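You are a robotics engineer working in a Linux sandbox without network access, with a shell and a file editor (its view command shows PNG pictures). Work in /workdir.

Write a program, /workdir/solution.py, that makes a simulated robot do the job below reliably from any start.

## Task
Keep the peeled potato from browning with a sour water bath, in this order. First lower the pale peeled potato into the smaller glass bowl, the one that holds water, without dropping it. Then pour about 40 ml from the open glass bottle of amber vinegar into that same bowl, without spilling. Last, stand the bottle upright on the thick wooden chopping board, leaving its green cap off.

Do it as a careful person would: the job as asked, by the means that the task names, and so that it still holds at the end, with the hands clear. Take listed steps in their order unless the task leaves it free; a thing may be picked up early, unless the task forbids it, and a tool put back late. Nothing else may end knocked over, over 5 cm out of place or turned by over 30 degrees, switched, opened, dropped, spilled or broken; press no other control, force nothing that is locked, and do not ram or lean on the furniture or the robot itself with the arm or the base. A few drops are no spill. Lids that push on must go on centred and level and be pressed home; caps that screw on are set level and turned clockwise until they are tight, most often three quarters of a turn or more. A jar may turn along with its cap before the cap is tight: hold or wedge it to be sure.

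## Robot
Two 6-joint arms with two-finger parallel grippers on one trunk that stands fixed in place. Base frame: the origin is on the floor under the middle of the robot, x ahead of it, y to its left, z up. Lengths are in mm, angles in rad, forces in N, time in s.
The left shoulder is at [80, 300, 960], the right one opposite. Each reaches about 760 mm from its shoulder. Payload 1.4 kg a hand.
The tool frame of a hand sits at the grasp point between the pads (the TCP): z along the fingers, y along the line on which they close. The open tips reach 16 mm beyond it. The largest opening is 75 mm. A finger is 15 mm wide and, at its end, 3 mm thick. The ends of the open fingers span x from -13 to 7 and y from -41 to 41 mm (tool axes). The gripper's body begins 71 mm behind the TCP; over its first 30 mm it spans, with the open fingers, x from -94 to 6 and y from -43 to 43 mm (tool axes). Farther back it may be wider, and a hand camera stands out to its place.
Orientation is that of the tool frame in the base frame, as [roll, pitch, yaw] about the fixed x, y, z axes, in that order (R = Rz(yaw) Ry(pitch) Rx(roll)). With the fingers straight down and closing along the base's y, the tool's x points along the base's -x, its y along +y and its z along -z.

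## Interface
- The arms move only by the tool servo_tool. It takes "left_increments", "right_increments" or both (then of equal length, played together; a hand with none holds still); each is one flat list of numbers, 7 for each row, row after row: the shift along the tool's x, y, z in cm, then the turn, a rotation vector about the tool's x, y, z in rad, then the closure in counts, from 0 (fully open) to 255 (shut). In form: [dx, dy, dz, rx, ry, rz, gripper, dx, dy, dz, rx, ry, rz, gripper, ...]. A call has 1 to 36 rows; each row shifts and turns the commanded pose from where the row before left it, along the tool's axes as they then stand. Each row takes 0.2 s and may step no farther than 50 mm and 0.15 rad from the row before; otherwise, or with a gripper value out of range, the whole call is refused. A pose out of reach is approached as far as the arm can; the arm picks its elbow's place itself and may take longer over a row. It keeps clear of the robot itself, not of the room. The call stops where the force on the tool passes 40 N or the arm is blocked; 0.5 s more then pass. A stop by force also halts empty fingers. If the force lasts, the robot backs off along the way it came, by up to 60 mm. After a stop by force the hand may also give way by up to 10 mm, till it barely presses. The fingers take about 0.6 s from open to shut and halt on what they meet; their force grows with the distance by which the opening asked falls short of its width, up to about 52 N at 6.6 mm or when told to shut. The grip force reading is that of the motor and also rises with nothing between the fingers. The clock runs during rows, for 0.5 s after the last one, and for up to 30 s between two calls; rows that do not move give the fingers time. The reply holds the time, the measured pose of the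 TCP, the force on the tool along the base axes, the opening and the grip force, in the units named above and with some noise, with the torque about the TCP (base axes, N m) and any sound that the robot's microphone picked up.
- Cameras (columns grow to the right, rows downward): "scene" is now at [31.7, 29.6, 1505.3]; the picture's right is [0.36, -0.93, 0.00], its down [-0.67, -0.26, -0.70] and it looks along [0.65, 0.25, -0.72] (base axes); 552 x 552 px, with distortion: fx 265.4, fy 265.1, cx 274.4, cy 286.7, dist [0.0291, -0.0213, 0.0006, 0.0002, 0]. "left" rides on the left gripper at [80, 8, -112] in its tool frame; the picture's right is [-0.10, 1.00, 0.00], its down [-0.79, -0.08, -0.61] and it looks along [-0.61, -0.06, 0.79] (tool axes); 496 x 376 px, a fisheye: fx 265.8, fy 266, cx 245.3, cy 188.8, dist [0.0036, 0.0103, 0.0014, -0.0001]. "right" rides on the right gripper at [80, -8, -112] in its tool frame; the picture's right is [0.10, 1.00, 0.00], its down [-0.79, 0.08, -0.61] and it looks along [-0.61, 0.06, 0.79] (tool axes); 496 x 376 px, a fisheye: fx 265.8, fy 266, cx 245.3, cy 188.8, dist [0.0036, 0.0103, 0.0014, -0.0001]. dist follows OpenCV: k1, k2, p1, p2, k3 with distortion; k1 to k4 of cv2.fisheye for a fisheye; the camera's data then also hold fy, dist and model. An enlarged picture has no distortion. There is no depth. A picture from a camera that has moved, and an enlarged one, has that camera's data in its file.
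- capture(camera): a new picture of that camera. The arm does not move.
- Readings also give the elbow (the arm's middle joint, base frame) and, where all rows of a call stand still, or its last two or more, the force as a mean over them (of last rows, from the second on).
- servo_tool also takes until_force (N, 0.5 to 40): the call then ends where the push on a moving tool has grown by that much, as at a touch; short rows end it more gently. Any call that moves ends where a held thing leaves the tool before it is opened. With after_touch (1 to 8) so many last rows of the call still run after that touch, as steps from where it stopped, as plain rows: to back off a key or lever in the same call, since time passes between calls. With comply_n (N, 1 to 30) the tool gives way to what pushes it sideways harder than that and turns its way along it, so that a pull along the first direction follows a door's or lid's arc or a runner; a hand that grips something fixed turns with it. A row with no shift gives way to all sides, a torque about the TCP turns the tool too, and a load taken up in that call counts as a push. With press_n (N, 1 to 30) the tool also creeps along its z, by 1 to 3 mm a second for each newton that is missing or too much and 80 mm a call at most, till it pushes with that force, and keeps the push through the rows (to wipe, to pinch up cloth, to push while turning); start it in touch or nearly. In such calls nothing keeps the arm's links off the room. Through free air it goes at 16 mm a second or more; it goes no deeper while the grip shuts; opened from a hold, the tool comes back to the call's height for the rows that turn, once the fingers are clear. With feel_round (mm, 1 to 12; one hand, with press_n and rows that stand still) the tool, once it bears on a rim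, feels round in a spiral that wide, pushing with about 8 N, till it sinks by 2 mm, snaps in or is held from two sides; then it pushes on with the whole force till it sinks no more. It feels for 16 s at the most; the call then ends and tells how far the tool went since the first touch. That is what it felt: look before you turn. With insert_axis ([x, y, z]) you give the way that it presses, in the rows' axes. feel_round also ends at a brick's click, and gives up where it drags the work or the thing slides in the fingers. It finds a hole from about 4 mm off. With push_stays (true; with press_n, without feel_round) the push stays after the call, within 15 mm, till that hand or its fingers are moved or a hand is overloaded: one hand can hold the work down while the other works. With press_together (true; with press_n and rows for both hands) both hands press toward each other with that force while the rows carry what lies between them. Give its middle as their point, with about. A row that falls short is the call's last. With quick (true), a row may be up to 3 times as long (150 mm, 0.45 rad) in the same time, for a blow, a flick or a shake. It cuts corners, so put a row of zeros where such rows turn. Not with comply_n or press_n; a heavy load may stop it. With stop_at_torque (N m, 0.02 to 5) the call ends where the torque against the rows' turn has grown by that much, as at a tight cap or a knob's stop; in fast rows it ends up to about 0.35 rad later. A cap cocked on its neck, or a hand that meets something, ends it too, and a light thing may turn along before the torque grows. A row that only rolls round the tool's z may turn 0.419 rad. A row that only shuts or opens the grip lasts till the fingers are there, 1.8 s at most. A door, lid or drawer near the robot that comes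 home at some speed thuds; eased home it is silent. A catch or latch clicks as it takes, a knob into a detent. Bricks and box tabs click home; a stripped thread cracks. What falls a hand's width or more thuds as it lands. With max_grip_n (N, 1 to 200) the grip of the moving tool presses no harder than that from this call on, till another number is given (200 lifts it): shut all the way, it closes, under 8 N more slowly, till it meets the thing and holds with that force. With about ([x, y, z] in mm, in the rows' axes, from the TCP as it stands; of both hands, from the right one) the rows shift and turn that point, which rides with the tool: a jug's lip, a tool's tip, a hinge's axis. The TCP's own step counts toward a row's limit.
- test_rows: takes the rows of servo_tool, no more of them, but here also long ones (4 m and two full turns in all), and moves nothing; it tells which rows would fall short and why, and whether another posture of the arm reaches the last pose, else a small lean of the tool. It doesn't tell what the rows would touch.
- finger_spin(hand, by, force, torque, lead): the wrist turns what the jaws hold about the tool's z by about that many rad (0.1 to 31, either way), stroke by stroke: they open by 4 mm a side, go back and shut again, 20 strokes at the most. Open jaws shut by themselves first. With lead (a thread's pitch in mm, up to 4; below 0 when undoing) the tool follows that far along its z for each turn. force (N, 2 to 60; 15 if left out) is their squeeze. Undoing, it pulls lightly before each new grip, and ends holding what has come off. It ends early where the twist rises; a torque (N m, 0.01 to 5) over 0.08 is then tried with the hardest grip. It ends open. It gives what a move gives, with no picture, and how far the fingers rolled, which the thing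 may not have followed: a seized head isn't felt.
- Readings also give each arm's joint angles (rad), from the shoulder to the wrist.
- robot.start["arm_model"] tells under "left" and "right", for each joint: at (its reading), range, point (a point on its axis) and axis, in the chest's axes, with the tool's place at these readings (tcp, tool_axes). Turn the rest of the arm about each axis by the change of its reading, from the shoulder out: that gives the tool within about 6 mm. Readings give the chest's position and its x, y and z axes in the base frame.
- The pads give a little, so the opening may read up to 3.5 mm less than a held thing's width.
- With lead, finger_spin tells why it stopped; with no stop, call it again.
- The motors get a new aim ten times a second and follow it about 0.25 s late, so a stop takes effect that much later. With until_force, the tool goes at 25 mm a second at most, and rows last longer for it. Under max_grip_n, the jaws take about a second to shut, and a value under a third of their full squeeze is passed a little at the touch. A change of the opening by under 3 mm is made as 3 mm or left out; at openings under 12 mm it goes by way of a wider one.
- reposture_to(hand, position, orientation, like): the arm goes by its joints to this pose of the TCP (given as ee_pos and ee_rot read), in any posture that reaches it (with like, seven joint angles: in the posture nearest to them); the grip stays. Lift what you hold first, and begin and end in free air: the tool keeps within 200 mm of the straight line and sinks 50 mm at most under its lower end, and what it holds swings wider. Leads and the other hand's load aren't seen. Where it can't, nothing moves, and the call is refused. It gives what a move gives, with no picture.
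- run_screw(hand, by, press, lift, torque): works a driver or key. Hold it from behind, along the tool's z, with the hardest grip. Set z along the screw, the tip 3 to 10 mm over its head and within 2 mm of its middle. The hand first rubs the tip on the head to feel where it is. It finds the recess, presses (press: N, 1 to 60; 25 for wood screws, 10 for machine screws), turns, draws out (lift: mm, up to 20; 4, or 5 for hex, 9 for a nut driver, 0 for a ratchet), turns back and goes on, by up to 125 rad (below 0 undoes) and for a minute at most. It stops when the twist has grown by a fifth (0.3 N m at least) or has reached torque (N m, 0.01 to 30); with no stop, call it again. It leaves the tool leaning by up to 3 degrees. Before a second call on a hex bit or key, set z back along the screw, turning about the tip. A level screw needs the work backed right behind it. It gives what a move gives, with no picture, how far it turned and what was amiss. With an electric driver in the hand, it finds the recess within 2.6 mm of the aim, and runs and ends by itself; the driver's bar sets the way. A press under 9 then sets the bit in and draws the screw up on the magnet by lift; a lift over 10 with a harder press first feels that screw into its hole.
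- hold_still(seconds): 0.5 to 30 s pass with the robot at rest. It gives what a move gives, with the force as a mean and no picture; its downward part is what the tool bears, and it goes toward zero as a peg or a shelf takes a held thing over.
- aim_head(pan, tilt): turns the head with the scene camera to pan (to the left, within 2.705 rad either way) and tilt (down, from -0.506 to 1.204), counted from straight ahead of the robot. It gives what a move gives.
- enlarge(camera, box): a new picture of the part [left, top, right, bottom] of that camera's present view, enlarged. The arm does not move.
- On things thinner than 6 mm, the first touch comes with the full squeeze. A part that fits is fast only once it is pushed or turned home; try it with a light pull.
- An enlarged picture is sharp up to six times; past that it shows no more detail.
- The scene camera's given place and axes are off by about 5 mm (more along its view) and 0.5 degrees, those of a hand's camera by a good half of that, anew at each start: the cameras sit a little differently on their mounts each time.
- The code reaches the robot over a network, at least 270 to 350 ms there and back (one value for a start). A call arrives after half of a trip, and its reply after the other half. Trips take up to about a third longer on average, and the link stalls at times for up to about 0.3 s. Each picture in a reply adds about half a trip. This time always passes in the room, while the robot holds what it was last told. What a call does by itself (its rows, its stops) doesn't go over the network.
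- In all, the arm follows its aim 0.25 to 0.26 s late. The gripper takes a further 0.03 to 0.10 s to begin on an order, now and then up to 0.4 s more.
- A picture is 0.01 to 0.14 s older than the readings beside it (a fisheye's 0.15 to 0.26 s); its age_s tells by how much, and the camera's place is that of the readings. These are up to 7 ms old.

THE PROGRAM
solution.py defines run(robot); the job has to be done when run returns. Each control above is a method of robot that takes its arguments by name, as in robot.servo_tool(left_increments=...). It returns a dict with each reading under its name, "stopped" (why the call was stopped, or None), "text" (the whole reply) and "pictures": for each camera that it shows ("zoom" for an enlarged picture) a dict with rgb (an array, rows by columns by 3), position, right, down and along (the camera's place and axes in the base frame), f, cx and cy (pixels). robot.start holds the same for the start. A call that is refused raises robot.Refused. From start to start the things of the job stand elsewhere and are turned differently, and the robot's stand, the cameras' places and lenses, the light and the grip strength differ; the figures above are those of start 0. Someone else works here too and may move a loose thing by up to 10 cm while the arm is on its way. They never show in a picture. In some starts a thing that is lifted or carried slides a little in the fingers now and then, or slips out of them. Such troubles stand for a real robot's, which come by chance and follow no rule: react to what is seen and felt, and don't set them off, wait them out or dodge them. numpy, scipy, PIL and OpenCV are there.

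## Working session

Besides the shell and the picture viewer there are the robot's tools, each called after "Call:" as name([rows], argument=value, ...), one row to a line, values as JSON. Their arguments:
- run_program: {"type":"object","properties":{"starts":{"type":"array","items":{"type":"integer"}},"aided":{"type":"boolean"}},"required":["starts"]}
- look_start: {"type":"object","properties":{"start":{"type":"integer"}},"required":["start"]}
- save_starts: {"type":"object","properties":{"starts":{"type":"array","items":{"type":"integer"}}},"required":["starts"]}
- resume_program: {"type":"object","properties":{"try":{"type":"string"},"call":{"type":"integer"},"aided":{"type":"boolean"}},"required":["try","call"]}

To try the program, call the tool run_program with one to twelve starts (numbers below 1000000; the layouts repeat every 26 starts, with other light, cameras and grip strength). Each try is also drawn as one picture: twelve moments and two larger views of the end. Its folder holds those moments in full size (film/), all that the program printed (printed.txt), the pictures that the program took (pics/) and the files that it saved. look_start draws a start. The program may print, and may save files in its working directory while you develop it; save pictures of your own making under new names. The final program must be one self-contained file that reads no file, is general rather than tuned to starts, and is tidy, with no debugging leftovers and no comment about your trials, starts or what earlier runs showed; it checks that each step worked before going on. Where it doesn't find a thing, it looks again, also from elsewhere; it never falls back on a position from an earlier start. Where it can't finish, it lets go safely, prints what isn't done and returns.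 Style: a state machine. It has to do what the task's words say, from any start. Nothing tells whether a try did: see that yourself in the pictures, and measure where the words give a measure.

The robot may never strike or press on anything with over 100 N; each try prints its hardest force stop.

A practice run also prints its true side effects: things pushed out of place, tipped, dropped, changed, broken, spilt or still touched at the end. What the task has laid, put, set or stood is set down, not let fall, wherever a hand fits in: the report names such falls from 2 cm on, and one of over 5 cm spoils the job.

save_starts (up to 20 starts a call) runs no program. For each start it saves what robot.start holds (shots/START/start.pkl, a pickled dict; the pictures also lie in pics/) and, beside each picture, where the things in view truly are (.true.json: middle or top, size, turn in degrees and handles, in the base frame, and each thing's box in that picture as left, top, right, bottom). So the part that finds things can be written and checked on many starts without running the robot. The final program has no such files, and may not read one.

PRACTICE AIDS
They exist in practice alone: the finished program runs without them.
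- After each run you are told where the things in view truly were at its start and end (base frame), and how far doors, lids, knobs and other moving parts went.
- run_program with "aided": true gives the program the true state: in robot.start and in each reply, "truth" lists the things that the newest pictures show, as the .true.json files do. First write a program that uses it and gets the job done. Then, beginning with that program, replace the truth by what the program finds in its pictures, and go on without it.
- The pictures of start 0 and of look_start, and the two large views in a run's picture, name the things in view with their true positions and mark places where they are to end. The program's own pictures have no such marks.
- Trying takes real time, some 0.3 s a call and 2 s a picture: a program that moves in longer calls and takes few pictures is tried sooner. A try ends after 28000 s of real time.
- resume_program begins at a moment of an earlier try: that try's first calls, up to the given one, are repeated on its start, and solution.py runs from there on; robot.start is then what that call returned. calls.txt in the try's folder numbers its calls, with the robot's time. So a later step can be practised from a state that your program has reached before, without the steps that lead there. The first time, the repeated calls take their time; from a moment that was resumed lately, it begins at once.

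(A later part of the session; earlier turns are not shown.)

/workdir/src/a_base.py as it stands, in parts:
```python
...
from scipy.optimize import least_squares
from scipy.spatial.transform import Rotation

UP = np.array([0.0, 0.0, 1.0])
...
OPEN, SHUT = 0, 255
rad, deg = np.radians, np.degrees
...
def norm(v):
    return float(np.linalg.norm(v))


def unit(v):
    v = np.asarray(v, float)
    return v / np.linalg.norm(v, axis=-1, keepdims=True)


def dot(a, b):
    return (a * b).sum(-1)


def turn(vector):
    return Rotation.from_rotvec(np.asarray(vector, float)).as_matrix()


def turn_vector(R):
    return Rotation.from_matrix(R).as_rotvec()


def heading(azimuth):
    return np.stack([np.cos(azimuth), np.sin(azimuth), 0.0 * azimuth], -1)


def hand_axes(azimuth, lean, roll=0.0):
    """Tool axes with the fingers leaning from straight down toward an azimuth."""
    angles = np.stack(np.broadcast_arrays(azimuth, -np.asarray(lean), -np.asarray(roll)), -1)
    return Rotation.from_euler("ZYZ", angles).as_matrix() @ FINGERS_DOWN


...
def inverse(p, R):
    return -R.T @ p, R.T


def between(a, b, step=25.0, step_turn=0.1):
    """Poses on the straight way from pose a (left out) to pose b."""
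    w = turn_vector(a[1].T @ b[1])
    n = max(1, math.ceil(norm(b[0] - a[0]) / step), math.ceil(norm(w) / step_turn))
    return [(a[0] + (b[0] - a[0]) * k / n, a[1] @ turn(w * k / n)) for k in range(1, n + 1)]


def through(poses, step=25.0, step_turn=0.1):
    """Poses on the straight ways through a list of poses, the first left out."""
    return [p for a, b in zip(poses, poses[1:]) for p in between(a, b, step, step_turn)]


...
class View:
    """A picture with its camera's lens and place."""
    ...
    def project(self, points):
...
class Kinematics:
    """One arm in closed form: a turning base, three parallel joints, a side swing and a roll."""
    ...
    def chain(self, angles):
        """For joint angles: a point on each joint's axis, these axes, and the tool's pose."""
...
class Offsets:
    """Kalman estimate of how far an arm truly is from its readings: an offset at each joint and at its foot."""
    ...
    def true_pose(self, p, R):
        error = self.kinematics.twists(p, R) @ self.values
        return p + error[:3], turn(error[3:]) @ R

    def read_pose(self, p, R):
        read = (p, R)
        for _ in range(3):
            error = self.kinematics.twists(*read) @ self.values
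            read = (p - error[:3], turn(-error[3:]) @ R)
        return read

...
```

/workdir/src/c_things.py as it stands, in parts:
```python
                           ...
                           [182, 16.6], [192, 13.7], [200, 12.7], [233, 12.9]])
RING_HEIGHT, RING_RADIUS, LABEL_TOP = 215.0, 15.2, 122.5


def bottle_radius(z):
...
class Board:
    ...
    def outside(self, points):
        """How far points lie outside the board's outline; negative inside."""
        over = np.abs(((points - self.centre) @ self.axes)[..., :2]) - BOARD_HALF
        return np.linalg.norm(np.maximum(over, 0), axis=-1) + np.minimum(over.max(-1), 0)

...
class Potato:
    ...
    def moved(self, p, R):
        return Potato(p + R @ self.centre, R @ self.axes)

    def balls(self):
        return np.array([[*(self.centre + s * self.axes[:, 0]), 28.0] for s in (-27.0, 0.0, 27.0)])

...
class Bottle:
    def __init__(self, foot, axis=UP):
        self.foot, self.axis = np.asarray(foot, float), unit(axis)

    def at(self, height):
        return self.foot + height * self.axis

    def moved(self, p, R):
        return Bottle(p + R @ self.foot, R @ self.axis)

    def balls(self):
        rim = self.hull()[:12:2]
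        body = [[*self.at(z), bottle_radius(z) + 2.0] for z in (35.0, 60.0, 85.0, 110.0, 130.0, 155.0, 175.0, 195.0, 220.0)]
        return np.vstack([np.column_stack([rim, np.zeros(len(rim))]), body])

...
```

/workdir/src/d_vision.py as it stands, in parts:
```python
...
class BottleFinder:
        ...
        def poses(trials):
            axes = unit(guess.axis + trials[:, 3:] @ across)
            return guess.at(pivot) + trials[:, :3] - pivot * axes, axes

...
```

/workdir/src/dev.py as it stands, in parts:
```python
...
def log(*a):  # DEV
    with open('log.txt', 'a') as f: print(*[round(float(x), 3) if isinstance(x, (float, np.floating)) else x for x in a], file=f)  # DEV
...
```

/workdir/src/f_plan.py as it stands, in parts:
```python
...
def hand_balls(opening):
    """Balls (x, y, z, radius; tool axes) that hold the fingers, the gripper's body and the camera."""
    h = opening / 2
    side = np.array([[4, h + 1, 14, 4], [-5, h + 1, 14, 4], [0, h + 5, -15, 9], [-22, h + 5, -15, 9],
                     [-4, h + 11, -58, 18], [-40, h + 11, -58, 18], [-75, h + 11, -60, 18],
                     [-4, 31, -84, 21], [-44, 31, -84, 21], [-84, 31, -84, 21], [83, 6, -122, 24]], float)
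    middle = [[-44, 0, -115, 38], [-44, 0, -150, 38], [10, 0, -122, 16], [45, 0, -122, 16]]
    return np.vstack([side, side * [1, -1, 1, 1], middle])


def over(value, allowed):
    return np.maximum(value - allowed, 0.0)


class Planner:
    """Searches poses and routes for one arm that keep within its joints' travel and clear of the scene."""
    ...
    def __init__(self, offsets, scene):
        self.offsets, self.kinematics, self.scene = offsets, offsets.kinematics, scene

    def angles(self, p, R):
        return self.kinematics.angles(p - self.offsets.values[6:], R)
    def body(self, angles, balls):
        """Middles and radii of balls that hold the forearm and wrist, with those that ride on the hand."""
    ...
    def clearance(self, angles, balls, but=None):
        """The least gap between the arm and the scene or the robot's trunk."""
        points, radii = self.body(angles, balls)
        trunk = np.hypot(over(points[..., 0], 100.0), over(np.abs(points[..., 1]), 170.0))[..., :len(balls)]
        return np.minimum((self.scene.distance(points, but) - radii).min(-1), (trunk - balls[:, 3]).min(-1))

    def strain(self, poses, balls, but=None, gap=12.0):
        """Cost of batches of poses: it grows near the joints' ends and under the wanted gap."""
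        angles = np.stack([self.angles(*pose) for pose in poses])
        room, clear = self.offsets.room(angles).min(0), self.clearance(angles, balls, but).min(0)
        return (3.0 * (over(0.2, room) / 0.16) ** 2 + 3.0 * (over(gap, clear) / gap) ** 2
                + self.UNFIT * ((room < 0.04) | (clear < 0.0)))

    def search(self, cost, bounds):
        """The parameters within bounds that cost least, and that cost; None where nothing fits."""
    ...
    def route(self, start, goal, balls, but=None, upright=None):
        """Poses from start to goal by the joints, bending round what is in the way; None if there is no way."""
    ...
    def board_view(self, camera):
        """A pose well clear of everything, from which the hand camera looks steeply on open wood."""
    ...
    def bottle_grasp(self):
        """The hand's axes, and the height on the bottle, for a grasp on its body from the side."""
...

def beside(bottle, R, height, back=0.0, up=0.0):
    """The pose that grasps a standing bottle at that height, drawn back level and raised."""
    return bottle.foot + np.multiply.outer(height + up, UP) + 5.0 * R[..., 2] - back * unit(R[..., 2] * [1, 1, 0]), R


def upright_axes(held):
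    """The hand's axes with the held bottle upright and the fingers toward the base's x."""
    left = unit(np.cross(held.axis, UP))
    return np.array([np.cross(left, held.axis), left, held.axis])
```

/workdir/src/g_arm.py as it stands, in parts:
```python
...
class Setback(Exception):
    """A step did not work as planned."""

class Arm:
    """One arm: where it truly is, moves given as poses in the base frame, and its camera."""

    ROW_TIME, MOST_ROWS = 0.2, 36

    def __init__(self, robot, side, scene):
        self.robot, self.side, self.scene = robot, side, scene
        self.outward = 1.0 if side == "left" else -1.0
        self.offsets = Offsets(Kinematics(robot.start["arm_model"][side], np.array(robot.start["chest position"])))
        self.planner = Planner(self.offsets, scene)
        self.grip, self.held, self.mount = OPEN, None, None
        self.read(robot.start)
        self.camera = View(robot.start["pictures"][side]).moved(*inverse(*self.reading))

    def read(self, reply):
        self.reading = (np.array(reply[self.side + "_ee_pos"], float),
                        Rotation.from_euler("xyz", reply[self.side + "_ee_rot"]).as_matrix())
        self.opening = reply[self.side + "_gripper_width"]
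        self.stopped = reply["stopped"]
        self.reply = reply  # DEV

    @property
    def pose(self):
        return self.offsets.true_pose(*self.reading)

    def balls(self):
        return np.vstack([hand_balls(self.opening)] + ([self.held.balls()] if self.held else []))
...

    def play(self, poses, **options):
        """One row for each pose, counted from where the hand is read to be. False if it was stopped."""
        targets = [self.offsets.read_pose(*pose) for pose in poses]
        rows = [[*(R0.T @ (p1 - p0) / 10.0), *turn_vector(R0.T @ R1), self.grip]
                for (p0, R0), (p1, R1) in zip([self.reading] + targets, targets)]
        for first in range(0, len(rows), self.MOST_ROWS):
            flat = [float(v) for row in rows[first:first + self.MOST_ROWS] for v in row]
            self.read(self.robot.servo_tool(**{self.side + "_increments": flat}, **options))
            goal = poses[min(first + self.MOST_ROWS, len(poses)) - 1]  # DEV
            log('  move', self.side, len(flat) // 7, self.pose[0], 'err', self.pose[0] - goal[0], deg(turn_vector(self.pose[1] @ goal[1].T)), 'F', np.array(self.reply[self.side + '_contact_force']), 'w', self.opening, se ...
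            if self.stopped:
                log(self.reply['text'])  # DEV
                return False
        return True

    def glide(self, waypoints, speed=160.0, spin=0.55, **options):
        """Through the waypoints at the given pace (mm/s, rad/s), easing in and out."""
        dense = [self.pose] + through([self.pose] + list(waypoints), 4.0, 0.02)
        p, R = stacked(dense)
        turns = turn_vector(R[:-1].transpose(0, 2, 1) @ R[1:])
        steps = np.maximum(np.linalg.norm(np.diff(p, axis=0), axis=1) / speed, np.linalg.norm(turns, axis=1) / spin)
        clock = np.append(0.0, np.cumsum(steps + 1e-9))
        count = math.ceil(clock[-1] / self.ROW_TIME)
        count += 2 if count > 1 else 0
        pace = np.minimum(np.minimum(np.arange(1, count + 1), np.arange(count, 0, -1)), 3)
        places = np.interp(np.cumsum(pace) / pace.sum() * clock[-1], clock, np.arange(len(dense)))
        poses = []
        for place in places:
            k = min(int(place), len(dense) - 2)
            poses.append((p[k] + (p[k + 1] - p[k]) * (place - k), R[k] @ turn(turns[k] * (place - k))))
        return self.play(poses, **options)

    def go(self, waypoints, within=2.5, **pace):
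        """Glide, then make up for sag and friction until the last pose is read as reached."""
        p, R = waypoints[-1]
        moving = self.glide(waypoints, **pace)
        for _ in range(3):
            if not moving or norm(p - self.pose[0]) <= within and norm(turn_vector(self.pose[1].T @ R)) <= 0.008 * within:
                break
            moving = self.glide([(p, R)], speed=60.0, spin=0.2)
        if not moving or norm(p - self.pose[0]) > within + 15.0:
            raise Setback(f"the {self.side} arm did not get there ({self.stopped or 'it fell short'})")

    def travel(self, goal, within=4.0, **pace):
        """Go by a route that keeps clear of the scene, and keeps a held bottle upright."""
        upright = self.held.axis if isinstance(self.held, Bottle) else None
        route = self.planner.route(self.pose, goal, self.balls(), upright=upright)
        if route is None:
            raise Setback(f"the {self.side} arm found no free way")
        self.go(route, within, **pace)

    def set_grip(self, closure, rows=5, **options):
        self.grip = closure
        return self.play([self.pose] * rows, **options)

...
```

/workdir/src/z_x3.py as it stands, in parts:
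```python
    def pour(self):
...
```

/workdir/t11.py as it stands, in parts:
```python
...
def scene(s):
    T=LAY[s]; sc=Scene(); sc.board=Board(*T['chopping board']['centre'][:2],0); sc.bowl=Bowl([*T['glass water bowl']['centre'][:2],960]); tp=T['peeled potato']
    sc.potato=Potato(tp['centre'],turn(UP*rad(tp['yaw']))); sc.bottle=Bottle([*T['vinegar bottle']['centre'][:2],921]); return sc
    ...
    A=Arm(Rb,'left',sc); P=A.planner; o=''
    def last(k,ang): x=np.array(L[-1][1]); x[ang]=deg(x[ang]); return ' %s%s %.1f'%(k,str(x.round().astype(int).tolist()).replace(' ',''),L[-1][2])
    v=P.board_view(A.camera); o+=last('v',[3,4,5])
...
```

View /workdir/dbg/a.png

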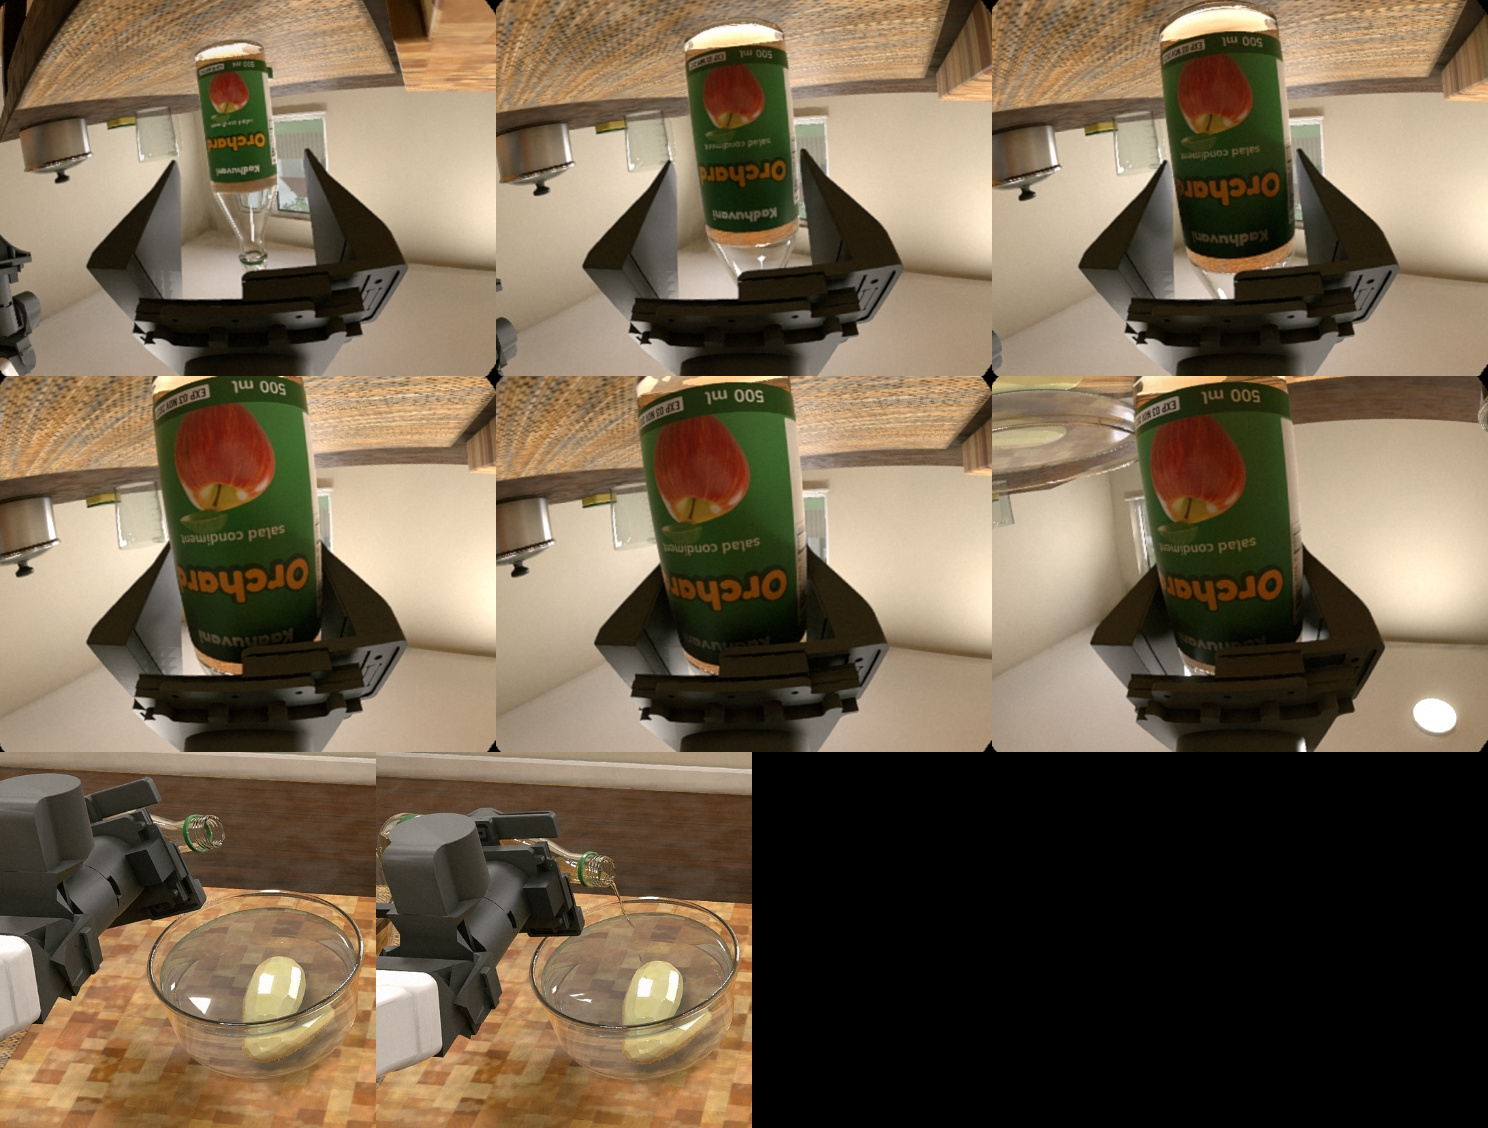

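```bash
cd /workdir; cat > t15.py <<'E'
from t11 import *
for s in range(26):
    sc=scene(s); sc.potato=None; L=[]; dv.log=lambda *a:L.append(a); bt=sc.bottle
    o='%2d bowl %s bottle %s'%(s,sc.bowl.foot[:2].round().astype(int),bt.foot[:2].round().astype(int))
    def last(k,ang): x=np.array(L[-1][1]); x[ang]=deg(x[ang]); return ' %s%s %.1f'%(k,str(x.round().astype(int).tolist()).replace(' ',''),L[-1][2])
    for side in ('left','right'):
        sc.bottle=bt; P=Arm(Rb,side,sc).planner; b=P.bottle_grasp(); o+=' |'+last(side[0],[0,1])
        if b and side=='right':
            held=bt.moved(*inverse(*beside(bt,*b))); sc.bottle=None; P.pour(held,rad([0,30,55,75,92])); o+=last('p',[0,2])
    print(o)
K=P.kinematics; print(K.low,K.high,K.lengths,K.wrist_in_tool,K.base)
E
python3 t15.py
```

```text
 0 bowl [540 268] bottle [475 -62] | l[13,67,98] 0.2 | r[0,67,98] 0.0 p[17,0,1,31,30] 157.1
 1 bowl [590 168] bottle [ 624 -146] | l[0,75,102] 116.1 | r[0,67,98] 0.0 p[12,1,-3,31,30] 109.9
 2 bowl [590 218] bottle [ 526 -140] | l[9,67,98] 0.1 | r[0,67,98] 0.0 p[12,1,-1,31,30] 154.0
 3 bowl [540 268] bottle [676 -74] | l[10,76,94] 10.0 | r[0,67,98] 0.0 p[17,0,1,31,30] 157.1
 4 bowl [590 218] bottle [734 -92] | l[6,76,92] 198.5 | r[0,72,96] 2.3 p[11,0,0,26,30] 136.7
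 5 bowl [590 218] bottle [478 -98] | l[13,67,98] 0.2 | r[0,67,98] 0.0 p[12,1,-1,31,30] 154.0
 6 bowl [590 218] bottle [485 -93] | l[14,67,98] 0.3 | r[0,67,98] 0.0 p[12,1,-1,31,30] 154.0
 7 bowl [590 218] bottle [652 -89] | l[12,74,100] 8.0 | r[0,67,98] 0.0 p[12,1,-1,31,30] 154.0
 8 bowl [590 268] bottle [ 552 -100] | l[2,67,98] 0.0 | r[0,67,98] 0.0 p[15,0,-1,35,30] 197.9
 9 bowl [590 218] bottle [728 -56] | l[0,76,101] 173.7 | r[0,73,96] 3.9 p[9,0,1,30,30] 119.5
10 bowl [590 218] bottle [ 710 -104] | l[3,76,96] 175.2 | r[0,67,98] 0.0 p[12,1,-1,31,30] 154.0
11 bowl [590 168] bottle [ 660 -104] | l[0,76,100] 120.1 | r[0,67,98] 0.0 p[12,1,-3,31,30] 109.9
12 bowl [590 268] bottle [ 572 -170] | l[0,69,97] 0.5 | r[0,67,98] 0.0 p[15,0,-1,35,30] 197.9
13 bowl [590 218] bottle [ 575 -124] | l[11,67,98] 0.2 | r[0,67,98] 0.0 p[12,1,-1,31,30] 154.0
14 bowl [590 218] bottle [ 516 -107] | l[12,67,98] 0.2 | r[0,67,98] 0.0 p[12,1,-1,31,30] 154.0
15 bowl [590 218] bottle [715 -46] | l[0,76,101] 152.9 | r[0,71,97] 1.7 p[11,0,-1,27,30] 138.8
16 bowl [640 268] bottle [578 -51] | l[9,67,98] 0.1 | r[0,67,98] 0.0 p[10,0,1,35,30] 275.2
17 bowl [540 268] bottle [697 -38] | l[13,76,93] 114.3 | r[1,68,98] 0.1 p[17,0,0,29,30] 153.0
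18 bowl [540 268] bottle [552   4] | l[26,67,98] 0.9 | r[0,67,98] 0.0 p[17,0,1,31,30] 157.1
19 bowl [590 218] bottle [ 610 -109] | l[11,68,99] 0.7 | r[0,67,98] 0.0 p[12,1,-1,31,30] 154.0
20 bowl [590 218] bottle [ 549 -139] | l[9,67,98] 0.1 | r[0,67,98] 0.0 p[12,1,-1,31,30] 154.0
21 bowl [590 218] bottle [585 -80] | l[21,67,98] 0.6 | r[0,67,98] 0.0 p[12,1,-1,31,30] 154.0
22 bowl [540 218] bottle [ 507 -122] | l[15,67,98] 0.3 | r[0,67,98] 0.0 p[17,0,-2,31,30] 109.7
23 bowl [540 268] bottle [584  -7] | l[22,67,98] 0.6 | r[0,67,98] 0.0 p[17,0,1,31,30] 157.1
24 bowl [590 268] bottle [480 -65] | l[3,67,98] 0.0 | r[0,67,98] 0.0 p[15,0,-1,35,30] 197.9
25 bowl [540 268] bottle [418 -44] | l[11,67,98] 0.2 | r[0,67,98] 0.0 p[17,0,1,31,30] 157.1
[-2.6 -1.5  0.2 -1.3 -1.5 -2.1] [3.  2.1 2.8 1.8 1.5 2.1] [264.  252.3  74.1] [ -44.    -0.1 -166.3] [  60.1 -300.   960. ]
```

```bash
cd /workdir; python3 - <<'E'
import pickle
L=pickle.load(open('layouts.pkl','rb'))
for s in (0,1,16):
    for k,t in L[s].items(): print(s,k,{a:b for a,b in t.items() if a in('centre','size','yaw')}) if 'potato' not in k else 0
E
python3 - <<'E'
import re
s=open('/workdir/src/g_arm.py').read()
a=s.index('class Arm:'); b=s.index('    def read(self, reply):')
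s=s[:a]+'''class Arm:
    """One arm: where it truly is, moves given as poses in the base frame, and its camera."""

    ROW_TIME, MOST_ROWS = 0.2, 36
    STIFFNESS = np.array([80.0, 80.0, 80.0, 10.0, 10.0, 10.0])  # N m / rad
    FRICTION = np.array([0.0, 0.0, 0.0, 0.0, 0.0, 0.0])  # rad by which a joint trails its command

    def __init__(self, robot, side, scene):
        self.robot, self.side, self.scene = robot, side, scene
        self.outward = 1.0 if side == "left" else -1.0
        self.kinematics = Kinematics(robot.start["arm_model"][side], np.array(robot.start["chest position"]))
        self.offsets = Offsets(self.kinematics)
        self.planner = Planner(self.offsets, scene)
        self.grip, self.held, self.weight, self.mount = OPEN, None, 0.0, None
        self.read(robot.start)
        self.restart()
        self.camera = View(robot.start["pictures"][side]).moved(*inverse(*self.reading))

'''+s[b:]
a=s.index('    def play(self'); b=s.index('    def glide(self')
s=s[:a]+'''    def restart(self):
        """Count the next rows from where the arm is read to be."""
        self.target, self.course, self.trim = self.kinematics.angles(*self.reading), np.zeros(6), np.zeros(6)
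        self.command = self.needed_command()

    @property
    def aim(self):
        return self.offsets.true_pose(*self.kinematics.chain(self.target)[2])

    def needed_command(self):
        """The pose to command so that the soft joints come to rest at their targets, under the load they bear."""
        points, axes, (p, R) = self.kinematics.chain(self.target)
        load = p + R @ self.held.centre if self.held else p
        sag = dot(axes, np.cross(load - points, -self.weight * UP)) / 1000.0 / self.STIFFNESS
        angles = self.target - sag + self.course * self.FRICTION + self.trim
        return self.kinematics.chain(np.clip(angles, self.kinematics.low, self.kinematics.high))[2]

    def play(self, poses, weight=None, **options):
        """A row for each pose, while the borne weight (N) changes evenly to the one given."""
        commands = [self.command]
        weights = np.linspace(self.weight, self.weight if weight is None else weight, len(poses) + 1)[1:]
        for pose, self.weight in zip(poses, weights):
            angles = self.kinematics.angles(*self.offsets.read_pose(*pose))
            self.target, self.course = angles, np.clip(self.course + (angles - self.target) / 0.008, -1.0, 1.0)
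            commands += between(commands[-1], self.needed_command(), 45.0, 0.14)
        self.command = commands[-1]
        rows = [[*(R0.T @ (p1 - p0) / 10.0), *turn_vector(R0.T @ R1), self.grip]
                for (p0, R0), (p1, R1) in zip(commands, commands[1:])]
        for first in range(0, len(rows), self.MOST_ROWS):
            flat = [float(v) for row in rows[first:first + self.MOST_ROWS] for v in row]
            self.read(self.robot.servo_tool(**{self.side + "_increments": flat}, **options))
            if self.stopped:
                log(self.reply['text'][:300], self.stopped)  # DEV
                self.restart()
                raise Setback(f"the {self.side} arm was stopped ({self.stopped})")
        log('  move', self.side[0], len(rows), self.pose[0], 'err', self.pose[0] - poses[-1][0], deg(turn_vector(self.pose[1] @ poses[-1][1].T)), 'w', self.opening, 't', self.reply['time_s'], *[l for l in self.reply['text'].split('\\n') if 'sound' in l or 'hear' in l])  # DEV
        with open('joints.txt', 'a') as f: print(self.outward, len(rows), self.weight, *self.target, *self.kinematics.angles(*self.reading), *self.kinematics.angles(*self.command), *self.course, *self.trim, file=f)  # DEV

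'''+s[b:]
s=s.replace('dense = [self.pose] + through([self.pose] + list(waypoints), 4.0, 0.02)','dense = [self.aim] + through([self.aim] + list(waypoints), 4.0, 0.02)')
s=s.replace('        return self.play(poses, **options)\n','        self.play(poses, **options)\n')
a=s.index('    def go(self'); b=s.index('    def travel(self')
s=s[:a]+'''    def miss(self):
        """How far the hand is from its aim: in mm, and a turn as the way it makes at a hand's length."""
        (p, R), (aim, axes) = self.pose, self.aim
        return max(norm(p - aim), 120.0 * norm(turn_vector(R.T @ axes)))

    def go(self, waypoints, within=3.0, **pace):
        """Glide, then trim the command until the last pose is read as reached."""
        self.glide(waypoints, **pace)
        for _ in range(4):
            if self.miss() <= within:
                break
            self.trim += 0.6 * (self.target - self.kinematics.angles(*self.reading))
            self.play([waypoints[-1]] * 2)
        if self.miss() > within + 15.0:
            raise Setback(f"the {self.side} arm fell short")

'''+s[b:]
s=s.replace('route = self.planner.route(self.pose, goal','route = self.planner.route(self.aim, goal')
s=s.replace('        return self.play([self.pose] * rows, **options)','        self.play([self.aim] * rows, **options)')
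open('/workdir/src/g_arm.py','w').write(s)
s=open('/workdir/src/c_things.py').read()
s=s.replace('''        self.foot, self.axis = np.asarray(foot, float), unit(axis)
''','''        self.foot, self.axis = np.asarray(foot, float), unit(axis)
        self.centre = self.at(85.0)
''')
s=s.replace("RING_HEIGHT, RING_RADIUS, LABEL_TOP = 215.0, 15.2, 122.5\n","RING_HEIGHT, RING_RADIUS, LABEL_TOP = 215.0, 15.2, 122.5\nPOTATO_WEIGHT, BOTTLE_WEIGHT = 1.3, 6.5  # N\n")
open('/workdir/src/c_things.py','w').write(s)
E
```

```text
0 glass water bowl {'centre': [540.0, 268.0, 1003.0], 'size': [195.0, 195.0, 86.0], 'yaw': 90.0}
0 vinegar bottle {'centre': [475.0, -62.0, 1038.0], 'size': [66.0, 66.0, 233.0], 'yaw': 127.0}
0 chopping board {'centre': [540.0, 278.0, 940.0], 'size': [440.0, 429.0, 40.0], 'yaw': 90.0}
0 saucepan lid {'centre': [442.0, -602.0, 1035.0], 'size': [180.0, 180.0, 58.0], 'yaw': -70.0}
0 saucepan {'centre': [470.0, -680.0, 969.0], 'size': [344.0, 178.0, 97.0], 'yaw': -70.0}
1 glass water bowl {'centre': [590.0, 168.0, 1003.0], 'size': [195.0, 195.0, 86.0], 'yaw': 90.0}
1 vinegar bottle {'centre': [624.0, -146.0, 1038.0], 'size': [66.0, 66.0, 233.0], 'yaw': -178.0}
1 chopping board {'centre': [590.0, 178.0, 940.0], 'size': [440.0, 429.0, 40.0], 'yaw': 90.0}
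1 woven placemat {'centre': [609.0, 614.0, 921.0]}
1 lid {'centre': [649.0, -230.0, 929.0], 'size': [32.0, 32.0, 18.0], 'yaw': 90.0}
1 large glass bowl {'centre': [642.0, 584.0, 979.0], 'size': [276.0, 276.0, 114.0], 'yaw': 90.0}
16 glass water bowl {'centre': [640.0, 268.0, 1003.0], 'size': [195.0, 195.0, 86.0], 'yaw': 90.0}
16 vinegar bottle {'centre': [578.0, -51.0, 1038.0], 'size': [66.0, 66.0, 233.0], 'yaw': 79.0}
16 chopping board {'centre': [640.0, 278.0, 940.0], 'size': [440.0, 429.0, 40.0], 'yaw': 90.0}
16 woven placemat {'centre': [659.0, -152.0, 921.0]}
16 saucepan lid {'centre': [542.0, -602.0, 1035.0], 'size': [180.0, 180.0, 58.0], 'yaw': -70.0}
16 saucepan {'centre': [570.0, -680.0, 969.0], 'size': [344.0, 178.0, 97.0], 'yaw': -70.0}
16 lid {'centre': [699.0, -130.0, 929.0], 'size': [32.0, 32.0, 18.0], 'yaw': 90.0}
```

```bash
cd /workdir; python3 - <<'E'
s=open('/workdir/src/f_plan.py').read()
s=s.replace("[0, h + 5, -15, 9], [-22, h + 5, -15, 9],\n","[0, h + 5, -15, 9], [-22, h + 5, -15, 9], [-30, h + 7, -36, 13],\n")
s=s.replace('''

def beside(bottle''','''
    def bottle_show(self, held, eye, near):
        """A pose, close to another, that shows an eye the liquid in the leaning bottle's shoulder against the wall."""
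        level = upright_axes(held)
        hand = hand_balls(2 * BOTTLE_RADIUS)

        def pose(trials):
            way = heading(trials[..., 3] + trials[..., 4])
            R = turn(rad(42.0) * np.cross(UP, way)) @ turn(trials[..., 3:4] * UP) @ level
            return trials[..., :3] - R @ held.at(130.0), R

        def cost(trials):
            p, R = pose(trials)
            angles, middle, axis = self.angles(p, R), trials[:, :3], R @ held.axis
            sight, low = unit(middle - eye), unit(axis * axis[:, 2:] - UP)
            marks = np.stack([middle + 25.0 * low, middle + 5.0 * low, middle + 85.0 * axis], 1)
            points, radii = self.body(angles, hand)
            gaps = np.linalg.norm(np.cross((points - eye)[:, None], unit(marks - eye)[:, :, None]), axis=-1) - radii
            return (self.strain([(p, R)], np.vstack([hand, held.balls()]), gap=40.0)
                    + ((over(10.0, gaps.min(-1)) / 4.0) ** 2).sum(-1) + (dot(sight, axis) / 0.15) ** 2
                    + (over(-sight[:, 2], 0.36) / 0.03) ** 2 + ((angles - self.angles(*near)) ** 2).sum(-1))

        found = self.search(cost, [(400, 720), (0, 450), (1180, 1400), (-2.2, 2.2), (-1.6, 1.6)])
        return found and pose(found[0])


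def beside(bottle''')
open('/workdir/src/f_plan.py','w').write(s)
E
cat > t15.py <<'E'
from t11 import *
eye=np.array([32,15,1507.])
for s in (0,1,2,8,16,22):
    sc=scene(s); sc.potato=None; L=[]; dv.log=lambda *a:L.append(a); bt=sc.bottle
    o='%2d bowl %s'%(s,sc.bowl.foot[:2].round().astype(int))
    def last(k,ang): x=np.array(L[-1][1]); x[ang]=deg(x[ang]); return ' %s%s %.1f'%(k,str(x.round().astype(int).tolist()).replace(' ',''),L[-1][2])
    P=Arm(Rb,'left',sc).planner
    held=bt.moved(*inverse(*beside(bt,hand_axes(0.,rad(67)),98.))); sc.bottle=None; f=P.pour(held,rad([0,30,55,75,92])); o+=last('p',[0,2])
    q=P.bottle_show(held,eye,f(rad(60))); o+=last('s',[3,4])
    print(o, deg(P.angles(*f(rad(60)))), q and deg(P.angles(*q)))
E
python3 t15.py
```

```text
 0 bowl [540 268] p[-38,0,-4,11,77] 1.5 s[444,389,1263,22,55] 34.2 [  1.7   1.1  90.5  27.1 -58.6 -38.2] [ 20.7  16.   20.3  96.4 -17.9 -29.8]
 1 bowl [590 168] p[-38,0,-4,11,77] 1.5 s[444,389,1263,22,55] 34.0 [-13.   13.3  78.7  18.8 -45.2 -48.1] [ 20.7  16.   20.3  96.4 -17.9 -29.8]
 2 bowl [590 218] p[-38,0,-4,11,77] 1.5 s[444,389,1263,22,55] 33.9 [ -5.9  11.8  79.7  22.3 -51.8 -44. ] [ 20.7  16.   20.3  96.4 -17.9 -29.8]
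 8 bowl [590 268] p[-38,0,-4,11,77] 1.5 s[444,389,1263,22,55] 33.6 [  1.4  12.   78.3  28.2 -58.4 -38.4] [ 20.7  16.   20.3  96.4 -17.9 -29.8]
16 bowl [640 268] p[-38,0,-4,11,77] 1.5 s[444,389,1263,22,55] 33.0 [  1.3  23.5  63.2  31.7 -58.2 -38.5] [ 20.7  16.   20.3  96.4 -17.9 -29.8]
22 bowl [540 218] p[-38,0,-4,11,77] 1.5 s[446,395,1261,23,55] 34.0 [ -6.7   1.   91.9  20.5 -51.  -44.5] [ 21.4  16.   21.2  95.3 -18.  -29.9]
```

```bash
cd /workdir; cat > t16.py <<'E'
from t11 import *
eye=np.array([32,15,1507.])
sc=scene(2); sc.potato=None; bt=sc.bottle; P=Arm(Rb,'left',sc).planner
held=bt.moved(*inverse(*beside(bt,hand_axes(0.,rad(67)),98.))); sc.bottle=None; near=P.pour(held,rad([0,30,55,75,92]))(rad(60))
level = upright_axes(held); hand = hand_balls(66.)
def run(tilt,elev,wsq,zlo=1100):
    def pose(trials):
        way = heading(trials[..., 3] + trials[..., 4])
        R = turn(rad(tilt) * np.cross(UP, way)) @ turn(trials[..., 3:4] * UP) @ level
        return trials[..., :3] - R @ held.at(130.0), R
    def terms(trials):
        p, R = pose(trials)
        angles, middle, axis = P.angles(p, R), trials[:, :3], R @ held.axis
        sight, low = unit(middle - eye), unit(axis * axis[:, 2:] - UP)
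        marks = np.stack([middle + 25.0 * low, middle + 5.0 * low, middle + 85.0 * axis], 1)
        points, radii = P.body(angles, hand)
        gaps = np.linalg.norm(np.cross((points - eye)[:, None], unit(marks - eye)[:, :, None]), axis=-1) - radii
        return np.stack([P.strain([(p, R)], np.vstack([hand, held.balls()]), gap=30.0),((over(5.0, gaps.min(-1)) / 4.0) ** 2).sum(-1) , (dot(sight, axis) / wsq) ** 2
                , (over(-sight[:, 2], elev) / 0.03) ** 2 , .3*((angles - P.angles(*near)) ** 2).sum(-1)]),gaps.min(-1),sight,axis
    P.UNFIT=1000.
    f=P.search(lambda t:terms(t)[0].sum(0), [(300, 760), (-300, 650), (zlo, 1450), (-2.6, 2.6), (-3.1, 3.1)])
    T,g,s,a=terms(f[0][None]); print(tilt,elev,wsq,f[0][:3],deg(f[0][3:]),T[:,0],'gaps',g[0],'elev %.0f'%deg(np.arcsin(s[0,2])),'sq %.0f'%deg(np.arcsin(dot(s,a)[0])),deg(P.angles(*pose(f[0]))))
for tilt in (30,42,55):
    for elev in (.36,.45,.7):
        for w in (.15,.5): run(tilt,elev,w)
E
python3 t16.py
```

```text
30 0.36 0.15 [ 531.4  412.3 1260.8] [-32.6 112.4] [0.  6.  0.1 0.  0.7] gaps [ 0.3 -3.1  2.3] elev -21 sq 2 [ 30.   28.5  28.2  59.8 -68.5  -3.1]
30 0.36 0.5 [ 316.4   90.5 1405. ] [ -90.2 -154. ] [0.  4.2 0.6 0.  0.3] gaps [-2.2  4.8  1.2] elev -19 sq -22 [-13.6  -5.7  54.8  25.3 -73.8  -2.4]
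30 0.45 0.15 [ 487.3  335.3 1283.1] [-42.6 109.2] [0.  3.7 0.2 0.  0.9] gaps [-0.7  0.3  2.9] elev -22 sq 4 [ 23.9  23.2  26.   77.2 -71.6   6.3]
30 0.45 0.5 [ 379.6  169.7 1330.5] [-66.  -95.6] [0.  0.  2.7 0.  1.2] gaps [4.2 5.2 5.9] elev -25 sq -55 [ -5.2  -2.9  42.5  75.7 -46.9  50.5]
30 0.7 0.15 [ 487.3  335.3 1283.1] [-42.6 109.2] [0.  3.7 0.2 0.  0.9] gaps [-0.7  0.3  2.9] elev -22 sq 4 [ 23.9  23.2  26.   77.2 -71.6   6.3]
30 0.7 0.5 [ 379.6  169.7 1330.5] [-66.  -95.6] [0.  0.  2.7 0.  1.2] gaps [4.2 5.2 5.9] elev -25 sq -55 [ -5.2  -2.9  42.5  75.7 -46.9  50.5]
42 0.36 0.15 [ 407.5  474.  1445.5] [-35.8 169. ] [0.  4.8 0.  0.  1. ] gaps [-2.2 -0.  10. ] elev -6 sq 1 [ 48.6  21.4  36.1 -41.9 -71.  -81.3]
42 0.36 0.5 [ 370.9   88.  1393.4] [ -88.3 -157.3] [0.  4.4 0.5 0.  0.3] gaps [-2.4  4.6  1.1] elev -18 sq -21 [-12.3   0.2  69.8 -28.2 -68.1 -30.5]
42 0.45 0.15 [ 540.3  374.  1195.3] [-37.1 109.9] [0.  4.5 0.9 0.  0.2] gaps [-0.   1.9 -1.1] elev -27 sq 8 [ 26.   19.4  63.9  22.1 -72.3 -24.4]
42 0.45 0.5 [ 370.9   88.  1393.4] [ -88.3 -157.3] [0.  4.4 0.5 0.  0.3] gaps [-2.4  4.6  1.1] elev -18 sq -21 [-12.3   0.2  69.8 -28.2 -68.1 -30.5]
42 0.7 0.15 [ 431.8  -79.6 1136.5] [-104.5  139.6] [0.  1.8 1.3 0.  0.9] gaps [1.  1.3 9.3] elev -42 sq -10 [-29.6  41.   68.8 -61.1 -74.3 -66.4]
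42 0.7 0.5 [ 456.4   39.4 1216.6] [-68.6 160.6] [0.  2.7 0.7 0.  0.4] gaps [-0.6  1.9  3.6] elev -34 sq -24 [-19.4   8.4  96.8 -40.5 -47.2 -32.6]
55 0.36 0.15 [ 354.3  348.9 1399.9] [-36.  161.6] [0.  5.3 0.  0.  0.7] gaps [-2.6 -0.2  8.5] elev -13 sq 1 [ 35.2 -16.7  92.3 -44.7 -55.  -71. ]
55 0.36 0.5 [ 476.4  505.4 1371.7] [ -29.8 -132.2] [0.  1.3 2.6 0.  0.7] gaps [0.8 9.4 3.4] elev -12 sq -54 [ 43.1  15.6  56.5 -23.3 -64.6   0.9]
55 0.45 0.15 [ 354.3  348.9 1399.9] [-36.  161.6] [0.  5.3 0.  0.  0.7] gaps [-2.6 -0.2  8.5] elev -13 sq 1 [ 35.2 -16.7  92.3 -44.7 -55.  -71. ]
55 0.45 0.5 [ 476.4  505.4 1371.7] [ -29.8 -132.2] [0.  1.3 2.6 0.  0.7] gaps [0.8 9.4 3.4] elev -12 sq -54 [ 43.1  15.6  56.5 -23.3 -64.6   0.9]
55 0.7 0.15 [ 435.2  -38.8 1141.2] [-76.2 106.2] [0.  3.4 0.4 0.  0.2] gaps [0.9 0.5 0.8] elev -42 sq 6 [-26.5  18.9  83.8 -11.1 -61.3 -50.5]
55 0.7 0.5 [ 381.2   -7.1 1224.7] [-105.6 -114.5] [0.  0.  3.  0.  0.8] gaps [ 6.7 25.1  5.3] elev -39 sq -61 [-25.6   5.   90.  -20.9 -71.1  33.4]
```

```bash
cd /workdir; python3 - <<'E'
s=open('/workdir/src/f_plan.py').read()
a=s.index('    def bottle_show'); b=s.index('\n\ndef beside(bottle')
s=s[:a]+'''    def bottle_show(self, held, near):
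        """A pose, close to another, that leans the held bottle forward, so that its liquid shows above the label."""
        level = upright_axes(held)

        def pose(trials):
            way = heading(trials[..., 3] + trials[..., 4])
            R = turn(rad(42.0) * np.cross(UP, way)) @ turn(trials[..., 3:4] * UP) @ level
            return self.scene.bowl.rim + trials[..., :3] - R @ held.at(130.0), R

        def cost(trials):
            change = self.angles(*pose(trials)) - self.angles(*near)
            return (self.strain([pose(trials)], np.vstack([hand_balls(2 * BOTTLE_RADIUS), held.balls()]), gap=35.0)
                    + (((trials - [0.0, 100.0, 90.0, -0.2, 0.0]) / [80.0, 80.0, 80.0, 0.25, 0.25]) ** 2).sum(-1)
                    + (change[:, :3] ** 2).sum(-1))

        found = self.search(cost, [(-150, 100), (-50, 200), (40, 160), (-0.9, 0.5), (-0.8, 0.8)])
        return found and pose(found[0])

    def watch(self, camera, bottle, holder):
        """A pose from which the hand camera has a level side view of the leaning bottle, past the hand that holds it."""
        middle = bottle.at(150.0)
        side = unit(np.cross(bottle.axis, UP))
        closing = holder[1][:, 1] * np.sign(holder[1][:, 1] @ side)

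        def pose(trials):
            R = hand_axes(*trials.T[3:])
            return middle + trials[..., :3] - R @ camera.origin, R

        def cost(trials):
            p, R = pose(trials)
            pixel = camera.project(((middle - p)[:, None] @ R)[:, 0])
            distance, sight = np.linalg.norm(trials[:, :3], axis=-1), unit(-trials[:, :3])
            return (self.strain([(p, R)], hand_balls(75.0), gap=45.0) + (((pixel - [245.0, 95.0]) / [40.0, 12.0]) ** 2).sum(-1)
                    + ((distance - 280.0) / 80.0) ** 2 + ((sight[:, 2] + 0.03) / 0.04) ** 2
                    + (np.linalg.norm(sight + unit(side + closing), axis=-1) / 0.25) ** 2)

        found = self.search(cost, [(-330, 60), (-460, -160), (-40, 40), (-0.5, 2.2), (0.3, 1.8), (-1.6, 1.6)])
        return found and pose(found[0])

    def bottle_stand(self, held, unfit):
        """Where to stand the held bottle, with the hand's axes for it; unfit gives the cost of places."""
        level, board = upright_axes(held), self.scene.board
        back = unit(level[:, 2] * [1, 1, 0])

        def place(trials):
            foot = board.put(board.centre + trials[..., :3] * [1, 1, 0])
            way = foot - self.kinematics.base
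            return foot, turn((np.arctan2(way[..., 1], way[..., 0]) + trials[..., 2])[..., None] * UP) @ level

        def cost(trials):
            foot, R = place(trials)
            p, away = foot - R @ held.foot, R @ level.T @ back
            carried = self.strain([(p + 45.0 * UP, R)], np.vstack([hand_balls(2 * BOTTLE_RADIUS), held.balls()]), gap=40.0)
            leaving = self.strain([(p, R), (p - 70.0 * away + 10.0 * UP, R), (p - 110.0 * away + 40.0 * UP, R)], hand_balls(75.0), gap=20.0)
            return carried + leaving + unfit(foot) + (trials[:, 2] / 0.5) ** 2

        found = self.search(cost, [(-220, 220), (-480, 220), (-1.2, 1.2)])
        return found and place(found[0])
'''+s[b:]
s=s.replace('''        self.offsets, self.kinematics, self.scene = offsets, offsets.kinematics, scene
''','''        self.offsets, self.kinematics, self.scene = offsets, offsets.kinematics, scene
        self.reserved = []  # balls (middles, radii) that the other arm takes up
''')
s=s.replace('''        return np.minimum((self.scene.distance(points, but) - radii).min(-1), (trunk - balls[:, 3]).min(-1))''','''        gaps = [self.scene.distance(points, but) - radii, trunk - balls[:, 3]]
        for middles, sizes in self.reserved:
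            apart = cdist(points.reshape(-1, 3), middles) - sizes
            gaps.append(apart.min(-1).reshape(points.shape[:-1]) - radii)
        return np.concatenate(gaps, -1).min(-1)''')
open('/workdir/src/f_plan.py','w').write(s)
s=open('/workdir/src/a_base.py').read()
s=s.replace("from scipy.spatial.transform","from scipy.spatial.distance import cdist\nfrom scipy.spatial.transform")
open('/workdir/src/a_base.py','w').write(s)
E
cat > t15.py <<'E'
from t11 import *
for s in (0,1,2,8,16,22):
    sc=scene(s); sc.potato=None; L=[]; dv.log=lambda *a:L.append(a); bt=sc.bottle; t0=time.time()
    o='%2d bowl %s'%(s,sc.bowl.foot[:2].round().astype(int))
    def last(k,ang): x=np.array(L[-1][1]); x[ang]=deg(x[ang]); return ' %s%s %.1f'%(k,str(x.round().astype(int).tolist()).replace(' ',''),L[-1][2])
    A=Arm(Rb,'left',sc); P=A.planner; B=Arm(Rb,'right',sc)
    held=bt.moved(*inverse(*beside(bt,hand_axes(0.,rad(67)),95.))); A.held=held; A.opening=62; sc.bottle=None; f=P.pour(held,rad([0,30,55,75,92])); o+=last('p',[0,2])
    q=P.bottle_show(held,f(rad(60))); o+=last('s',[3,4])
    B.planner.board_view(B.camera); o+=last('v',[3,4,5])
    B.planner.reserved=[P.body(P.angles(*x),A.balls()) for x in (q,f(rad(45)),f(rad(85)))]
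    w=B.planner.watch(B.camera,held.moved(*q),q); o+=last('w',[3,4,5])
    P.bottle_stand(held,lambda foot:(over(sc.board.outside(foot),-75.)/10)**2+(over(70.,sc.bowl.distance(foot+80*UP)-33)/15)**2); o+=last('st',[2])
    print(o, deg(P.angles(*q)), w and deg(B.planner.angles(*w)), w and w[0],'%.1f'%(time.time()-t0))
E
python3 t15.py
```

```text
 0 bowl [540 268] p[-38,1,-4,12,77] 1.5 s[-79,112,63,-11,-3] 1.9 v[354,31,1160,59,41,-18] -4.7 w[-148,-362,14,51,91,-92] 2.7 st[-133,145,0] 0.0 [13.8 17.6 48.2 90.6 -8.8 24.1] [ 68.8  10.8 102.  -24.2 -17.9 -92.1] [ 335.4  151.6 1128.9] 1.1
 1 bowl [590 168] p[-38,1,-4,12,77] 1.5 s[-89,99,59,-11,-3] 2.2 v[437,-59,1160,28,42,-24] -4.8 w[-126,-365,12,54,87,-81] 2.3 st[-133,145,0] 0.0 [-4.  25.4 38.1 91.5 -1.5  7.8] [ 49.3  -7.6 113.9 -12.8   4.5 -81.3] [ 389.5   36.3 1128.9] 1.0
 2 bowl [590 218] p[-38,1,-4,12,77] 1.5 s[-91,96,60,-10,-4] 2.3 v[434,-10,1153,42,45,-21] -4.6 w[-133,-343,11,52,89,-92] 2.0 st[-133,145,0] 0.0 [ 2.7 24.6 39.  91.3 -3.4 13.7] [ 58.    6.6 106.7 -22.3  -6.6 -91.3] [ 386.8  104.6 1119.4] 1.1
 8 bowl [590 268] p[-38,1,-4,12,77] 1.5 s[-95,92,60,-10,-6] 2.4 v[421,21,1158,52,46,-24] -4.4 w[-132,-339,10,51,88,-88] 1.7 st[-133,145,0] 0.0 [ 8.9 24.4 39.4 91.1 -5.  20.6] [ 62.2  14.5  95.3 -18.3 -11.  -87.8] [ 383.9  153.8 1122.1] 0.9
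16 bowl [640 268] p[-38,1,-4,12,77] 1.5 s[-119,81,57,-10,-10] 3.6 v[407,17,1160,58,46,-21] -4.2 w[-102,-328,12,56,91,-92] 0.9 st[-133,145,0] 0.0 [ 6.3 30.2 31.8 91.8 -2.3 19.9] [ 55.   19.6  92.2 -22.8   0.8 -91.7] [ 429.2  153.9 1120.6] 1.0
22 bowl [540 218] p[-38,1,-4,12,77] 1.5 s[-72,117,66,-11,-2] 1.8 v[401,0,1160,42,42,-24] -4.9 w[-154,-361,13,50,91,-91] 3.0 st[-133,145,0] 0.0 [ 6.7 17.4 47.8 90.4 -6.2 17.5] [ 66.    2.3 110.4 -23.7 -15.9 -91.5] [ 337.8  107.6 1131.1] 1.0
```

```bash
cd /workdir; wc -l src/*; grep -n "def " src/f_plan.py src/g_arm.py | cut -c1-140; ls runs | tail -4
```

```text
  249 src/a_base.py
  106 src/c_things.py
  255 src/d_vision.py
    7 src/dev.py
  105 src/e_register.py
  282 src/f_plan.py
  177 src/g_arm.py
   30 src/x1.py
   11 src/x2.py
  171 src/y_job.py
   33 src/z_x3.py
   38 src/z_x4.py
 1464 total
src/f_plan.py:8:    def __init__(self):
src/f_plan.py:12:    def things(self):
src/f_plan.py:15:    def distance(self, points, but=None):
src/f_plan.py:25:def hand_balls(opening):
src/f_plan.py:35:def over(value, allowed):
src/f_plan.py:44:    def __init__(self, offsets, scene):
src/f_plan.py:48:    def angles(self, p, R):
src/f_plan.py:51:    def body(self, angles, balls):
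src/f_plan.py:60:    def clearance(self, angles, balls, but=None):
src/f_plan.py:70:    def strain(self, poses, balls, but=None, gap=12.0):
src/f_plan.py:77:    def search(self, cost, bounds):
src/f_plan.py:87:    def route(self, start, goal, balls, but=None, upright=None):
src/f_plan.py:96:        def paths(bends):
src/f_plan.py:99:        def cost(bends):
src/f_plan.py:119:    def leaned(self, p, R, more):
src/f_plan.py:123:    def board_view(self, camera):
src/f_plan.py:129:        def view(trials):
src/f_plan.py:132:        def cost(trials):
src/f_plan.py:142:    def potato_grasp(self):
src/f_plan.py:146:        def poses(trials):
src/f_plan.py:152:        def cost(trials):
src/f_plan.py:160:    def potato_release(self, held, opening):
src/f_plan.py:162:        def poses(trials):
src/f_plan.py:168:        def cost(trials):
src/f_plan.py:178:    def bottle_grasp(self):
src/f_plan.py:183:        def grasp(trials):
src/f_plan.py:186:        def cost(trials):
src/f_plan.py:194:    def pour(self, held, tilts):
src/f_plan.py:199:        def pose(trials, tilt):
src/f_plan.py:206:        def cost(trials):
src/f_plan.py:214:    def bottle_show(self, held, near):
src/f_plan.py:218:        def pose(trials):
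src/f_plan.py:223:        def cost(trials):
src/f_plan.py:232:    def watch(self, camera, bottle, holder):
src/f_plan.py:238:        def pose(trials):
src/f_plan.py:242:        def cost(trials):
src/f_plan.py:253:    def bottle_stand(self, held, unfit):
src/f_plan.py:258:        def place(trials):
src/f_plan.py:263:        def cost(trials):
src/f_plan.py:274:def beside(bottle, R, height, back=0.0, up=0.0):
src/f_plan.py:279:def upright_axes(held):
src/g_arm.py:16:    def __init__(self, robot, side, scene):
src/g_arm.py:27:    def read(self, reply):
src/g_arm.py:35:    def pose(self):
src/g_arm.py:38:    def balls(self):
src/g_arm.py:41:    def hides(self, view):
src/g_arm.py:51:    def restart(self):
src/g_arm.py:57:    def aim(self):
src/g_arm.py:60:    def needed_command(self):
src/g_arm.py:68:    def play(self, poses, weight=None, **options):
src/g_arm.py:89:    def glide(self, waypoints, speed=160.0, spin=0.55, **options):
src/g_arm.py:106:    def miss(self):
src/g_arm.py:111:    def go(self, waypoints, within=3.0, **pace):
src/g_arm.py:122:    def travel(self, goal, within=4.0, **pace):
src/g_arm.py:130:    def set_grip(self, closure, rows=5, **options):
src/g_arm.py:134:    def look(self, at=None):
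src/g_arm.py:150:    def locate(self):
src/g_arm.py:164:    def __init__(self, robot):
src/g_arm.py:167:    def aim(self, pan, tilt):
src/g_arm.py:174:    def zoom(self, points):
007_start2
008_start2
009_start2
010_start2
```

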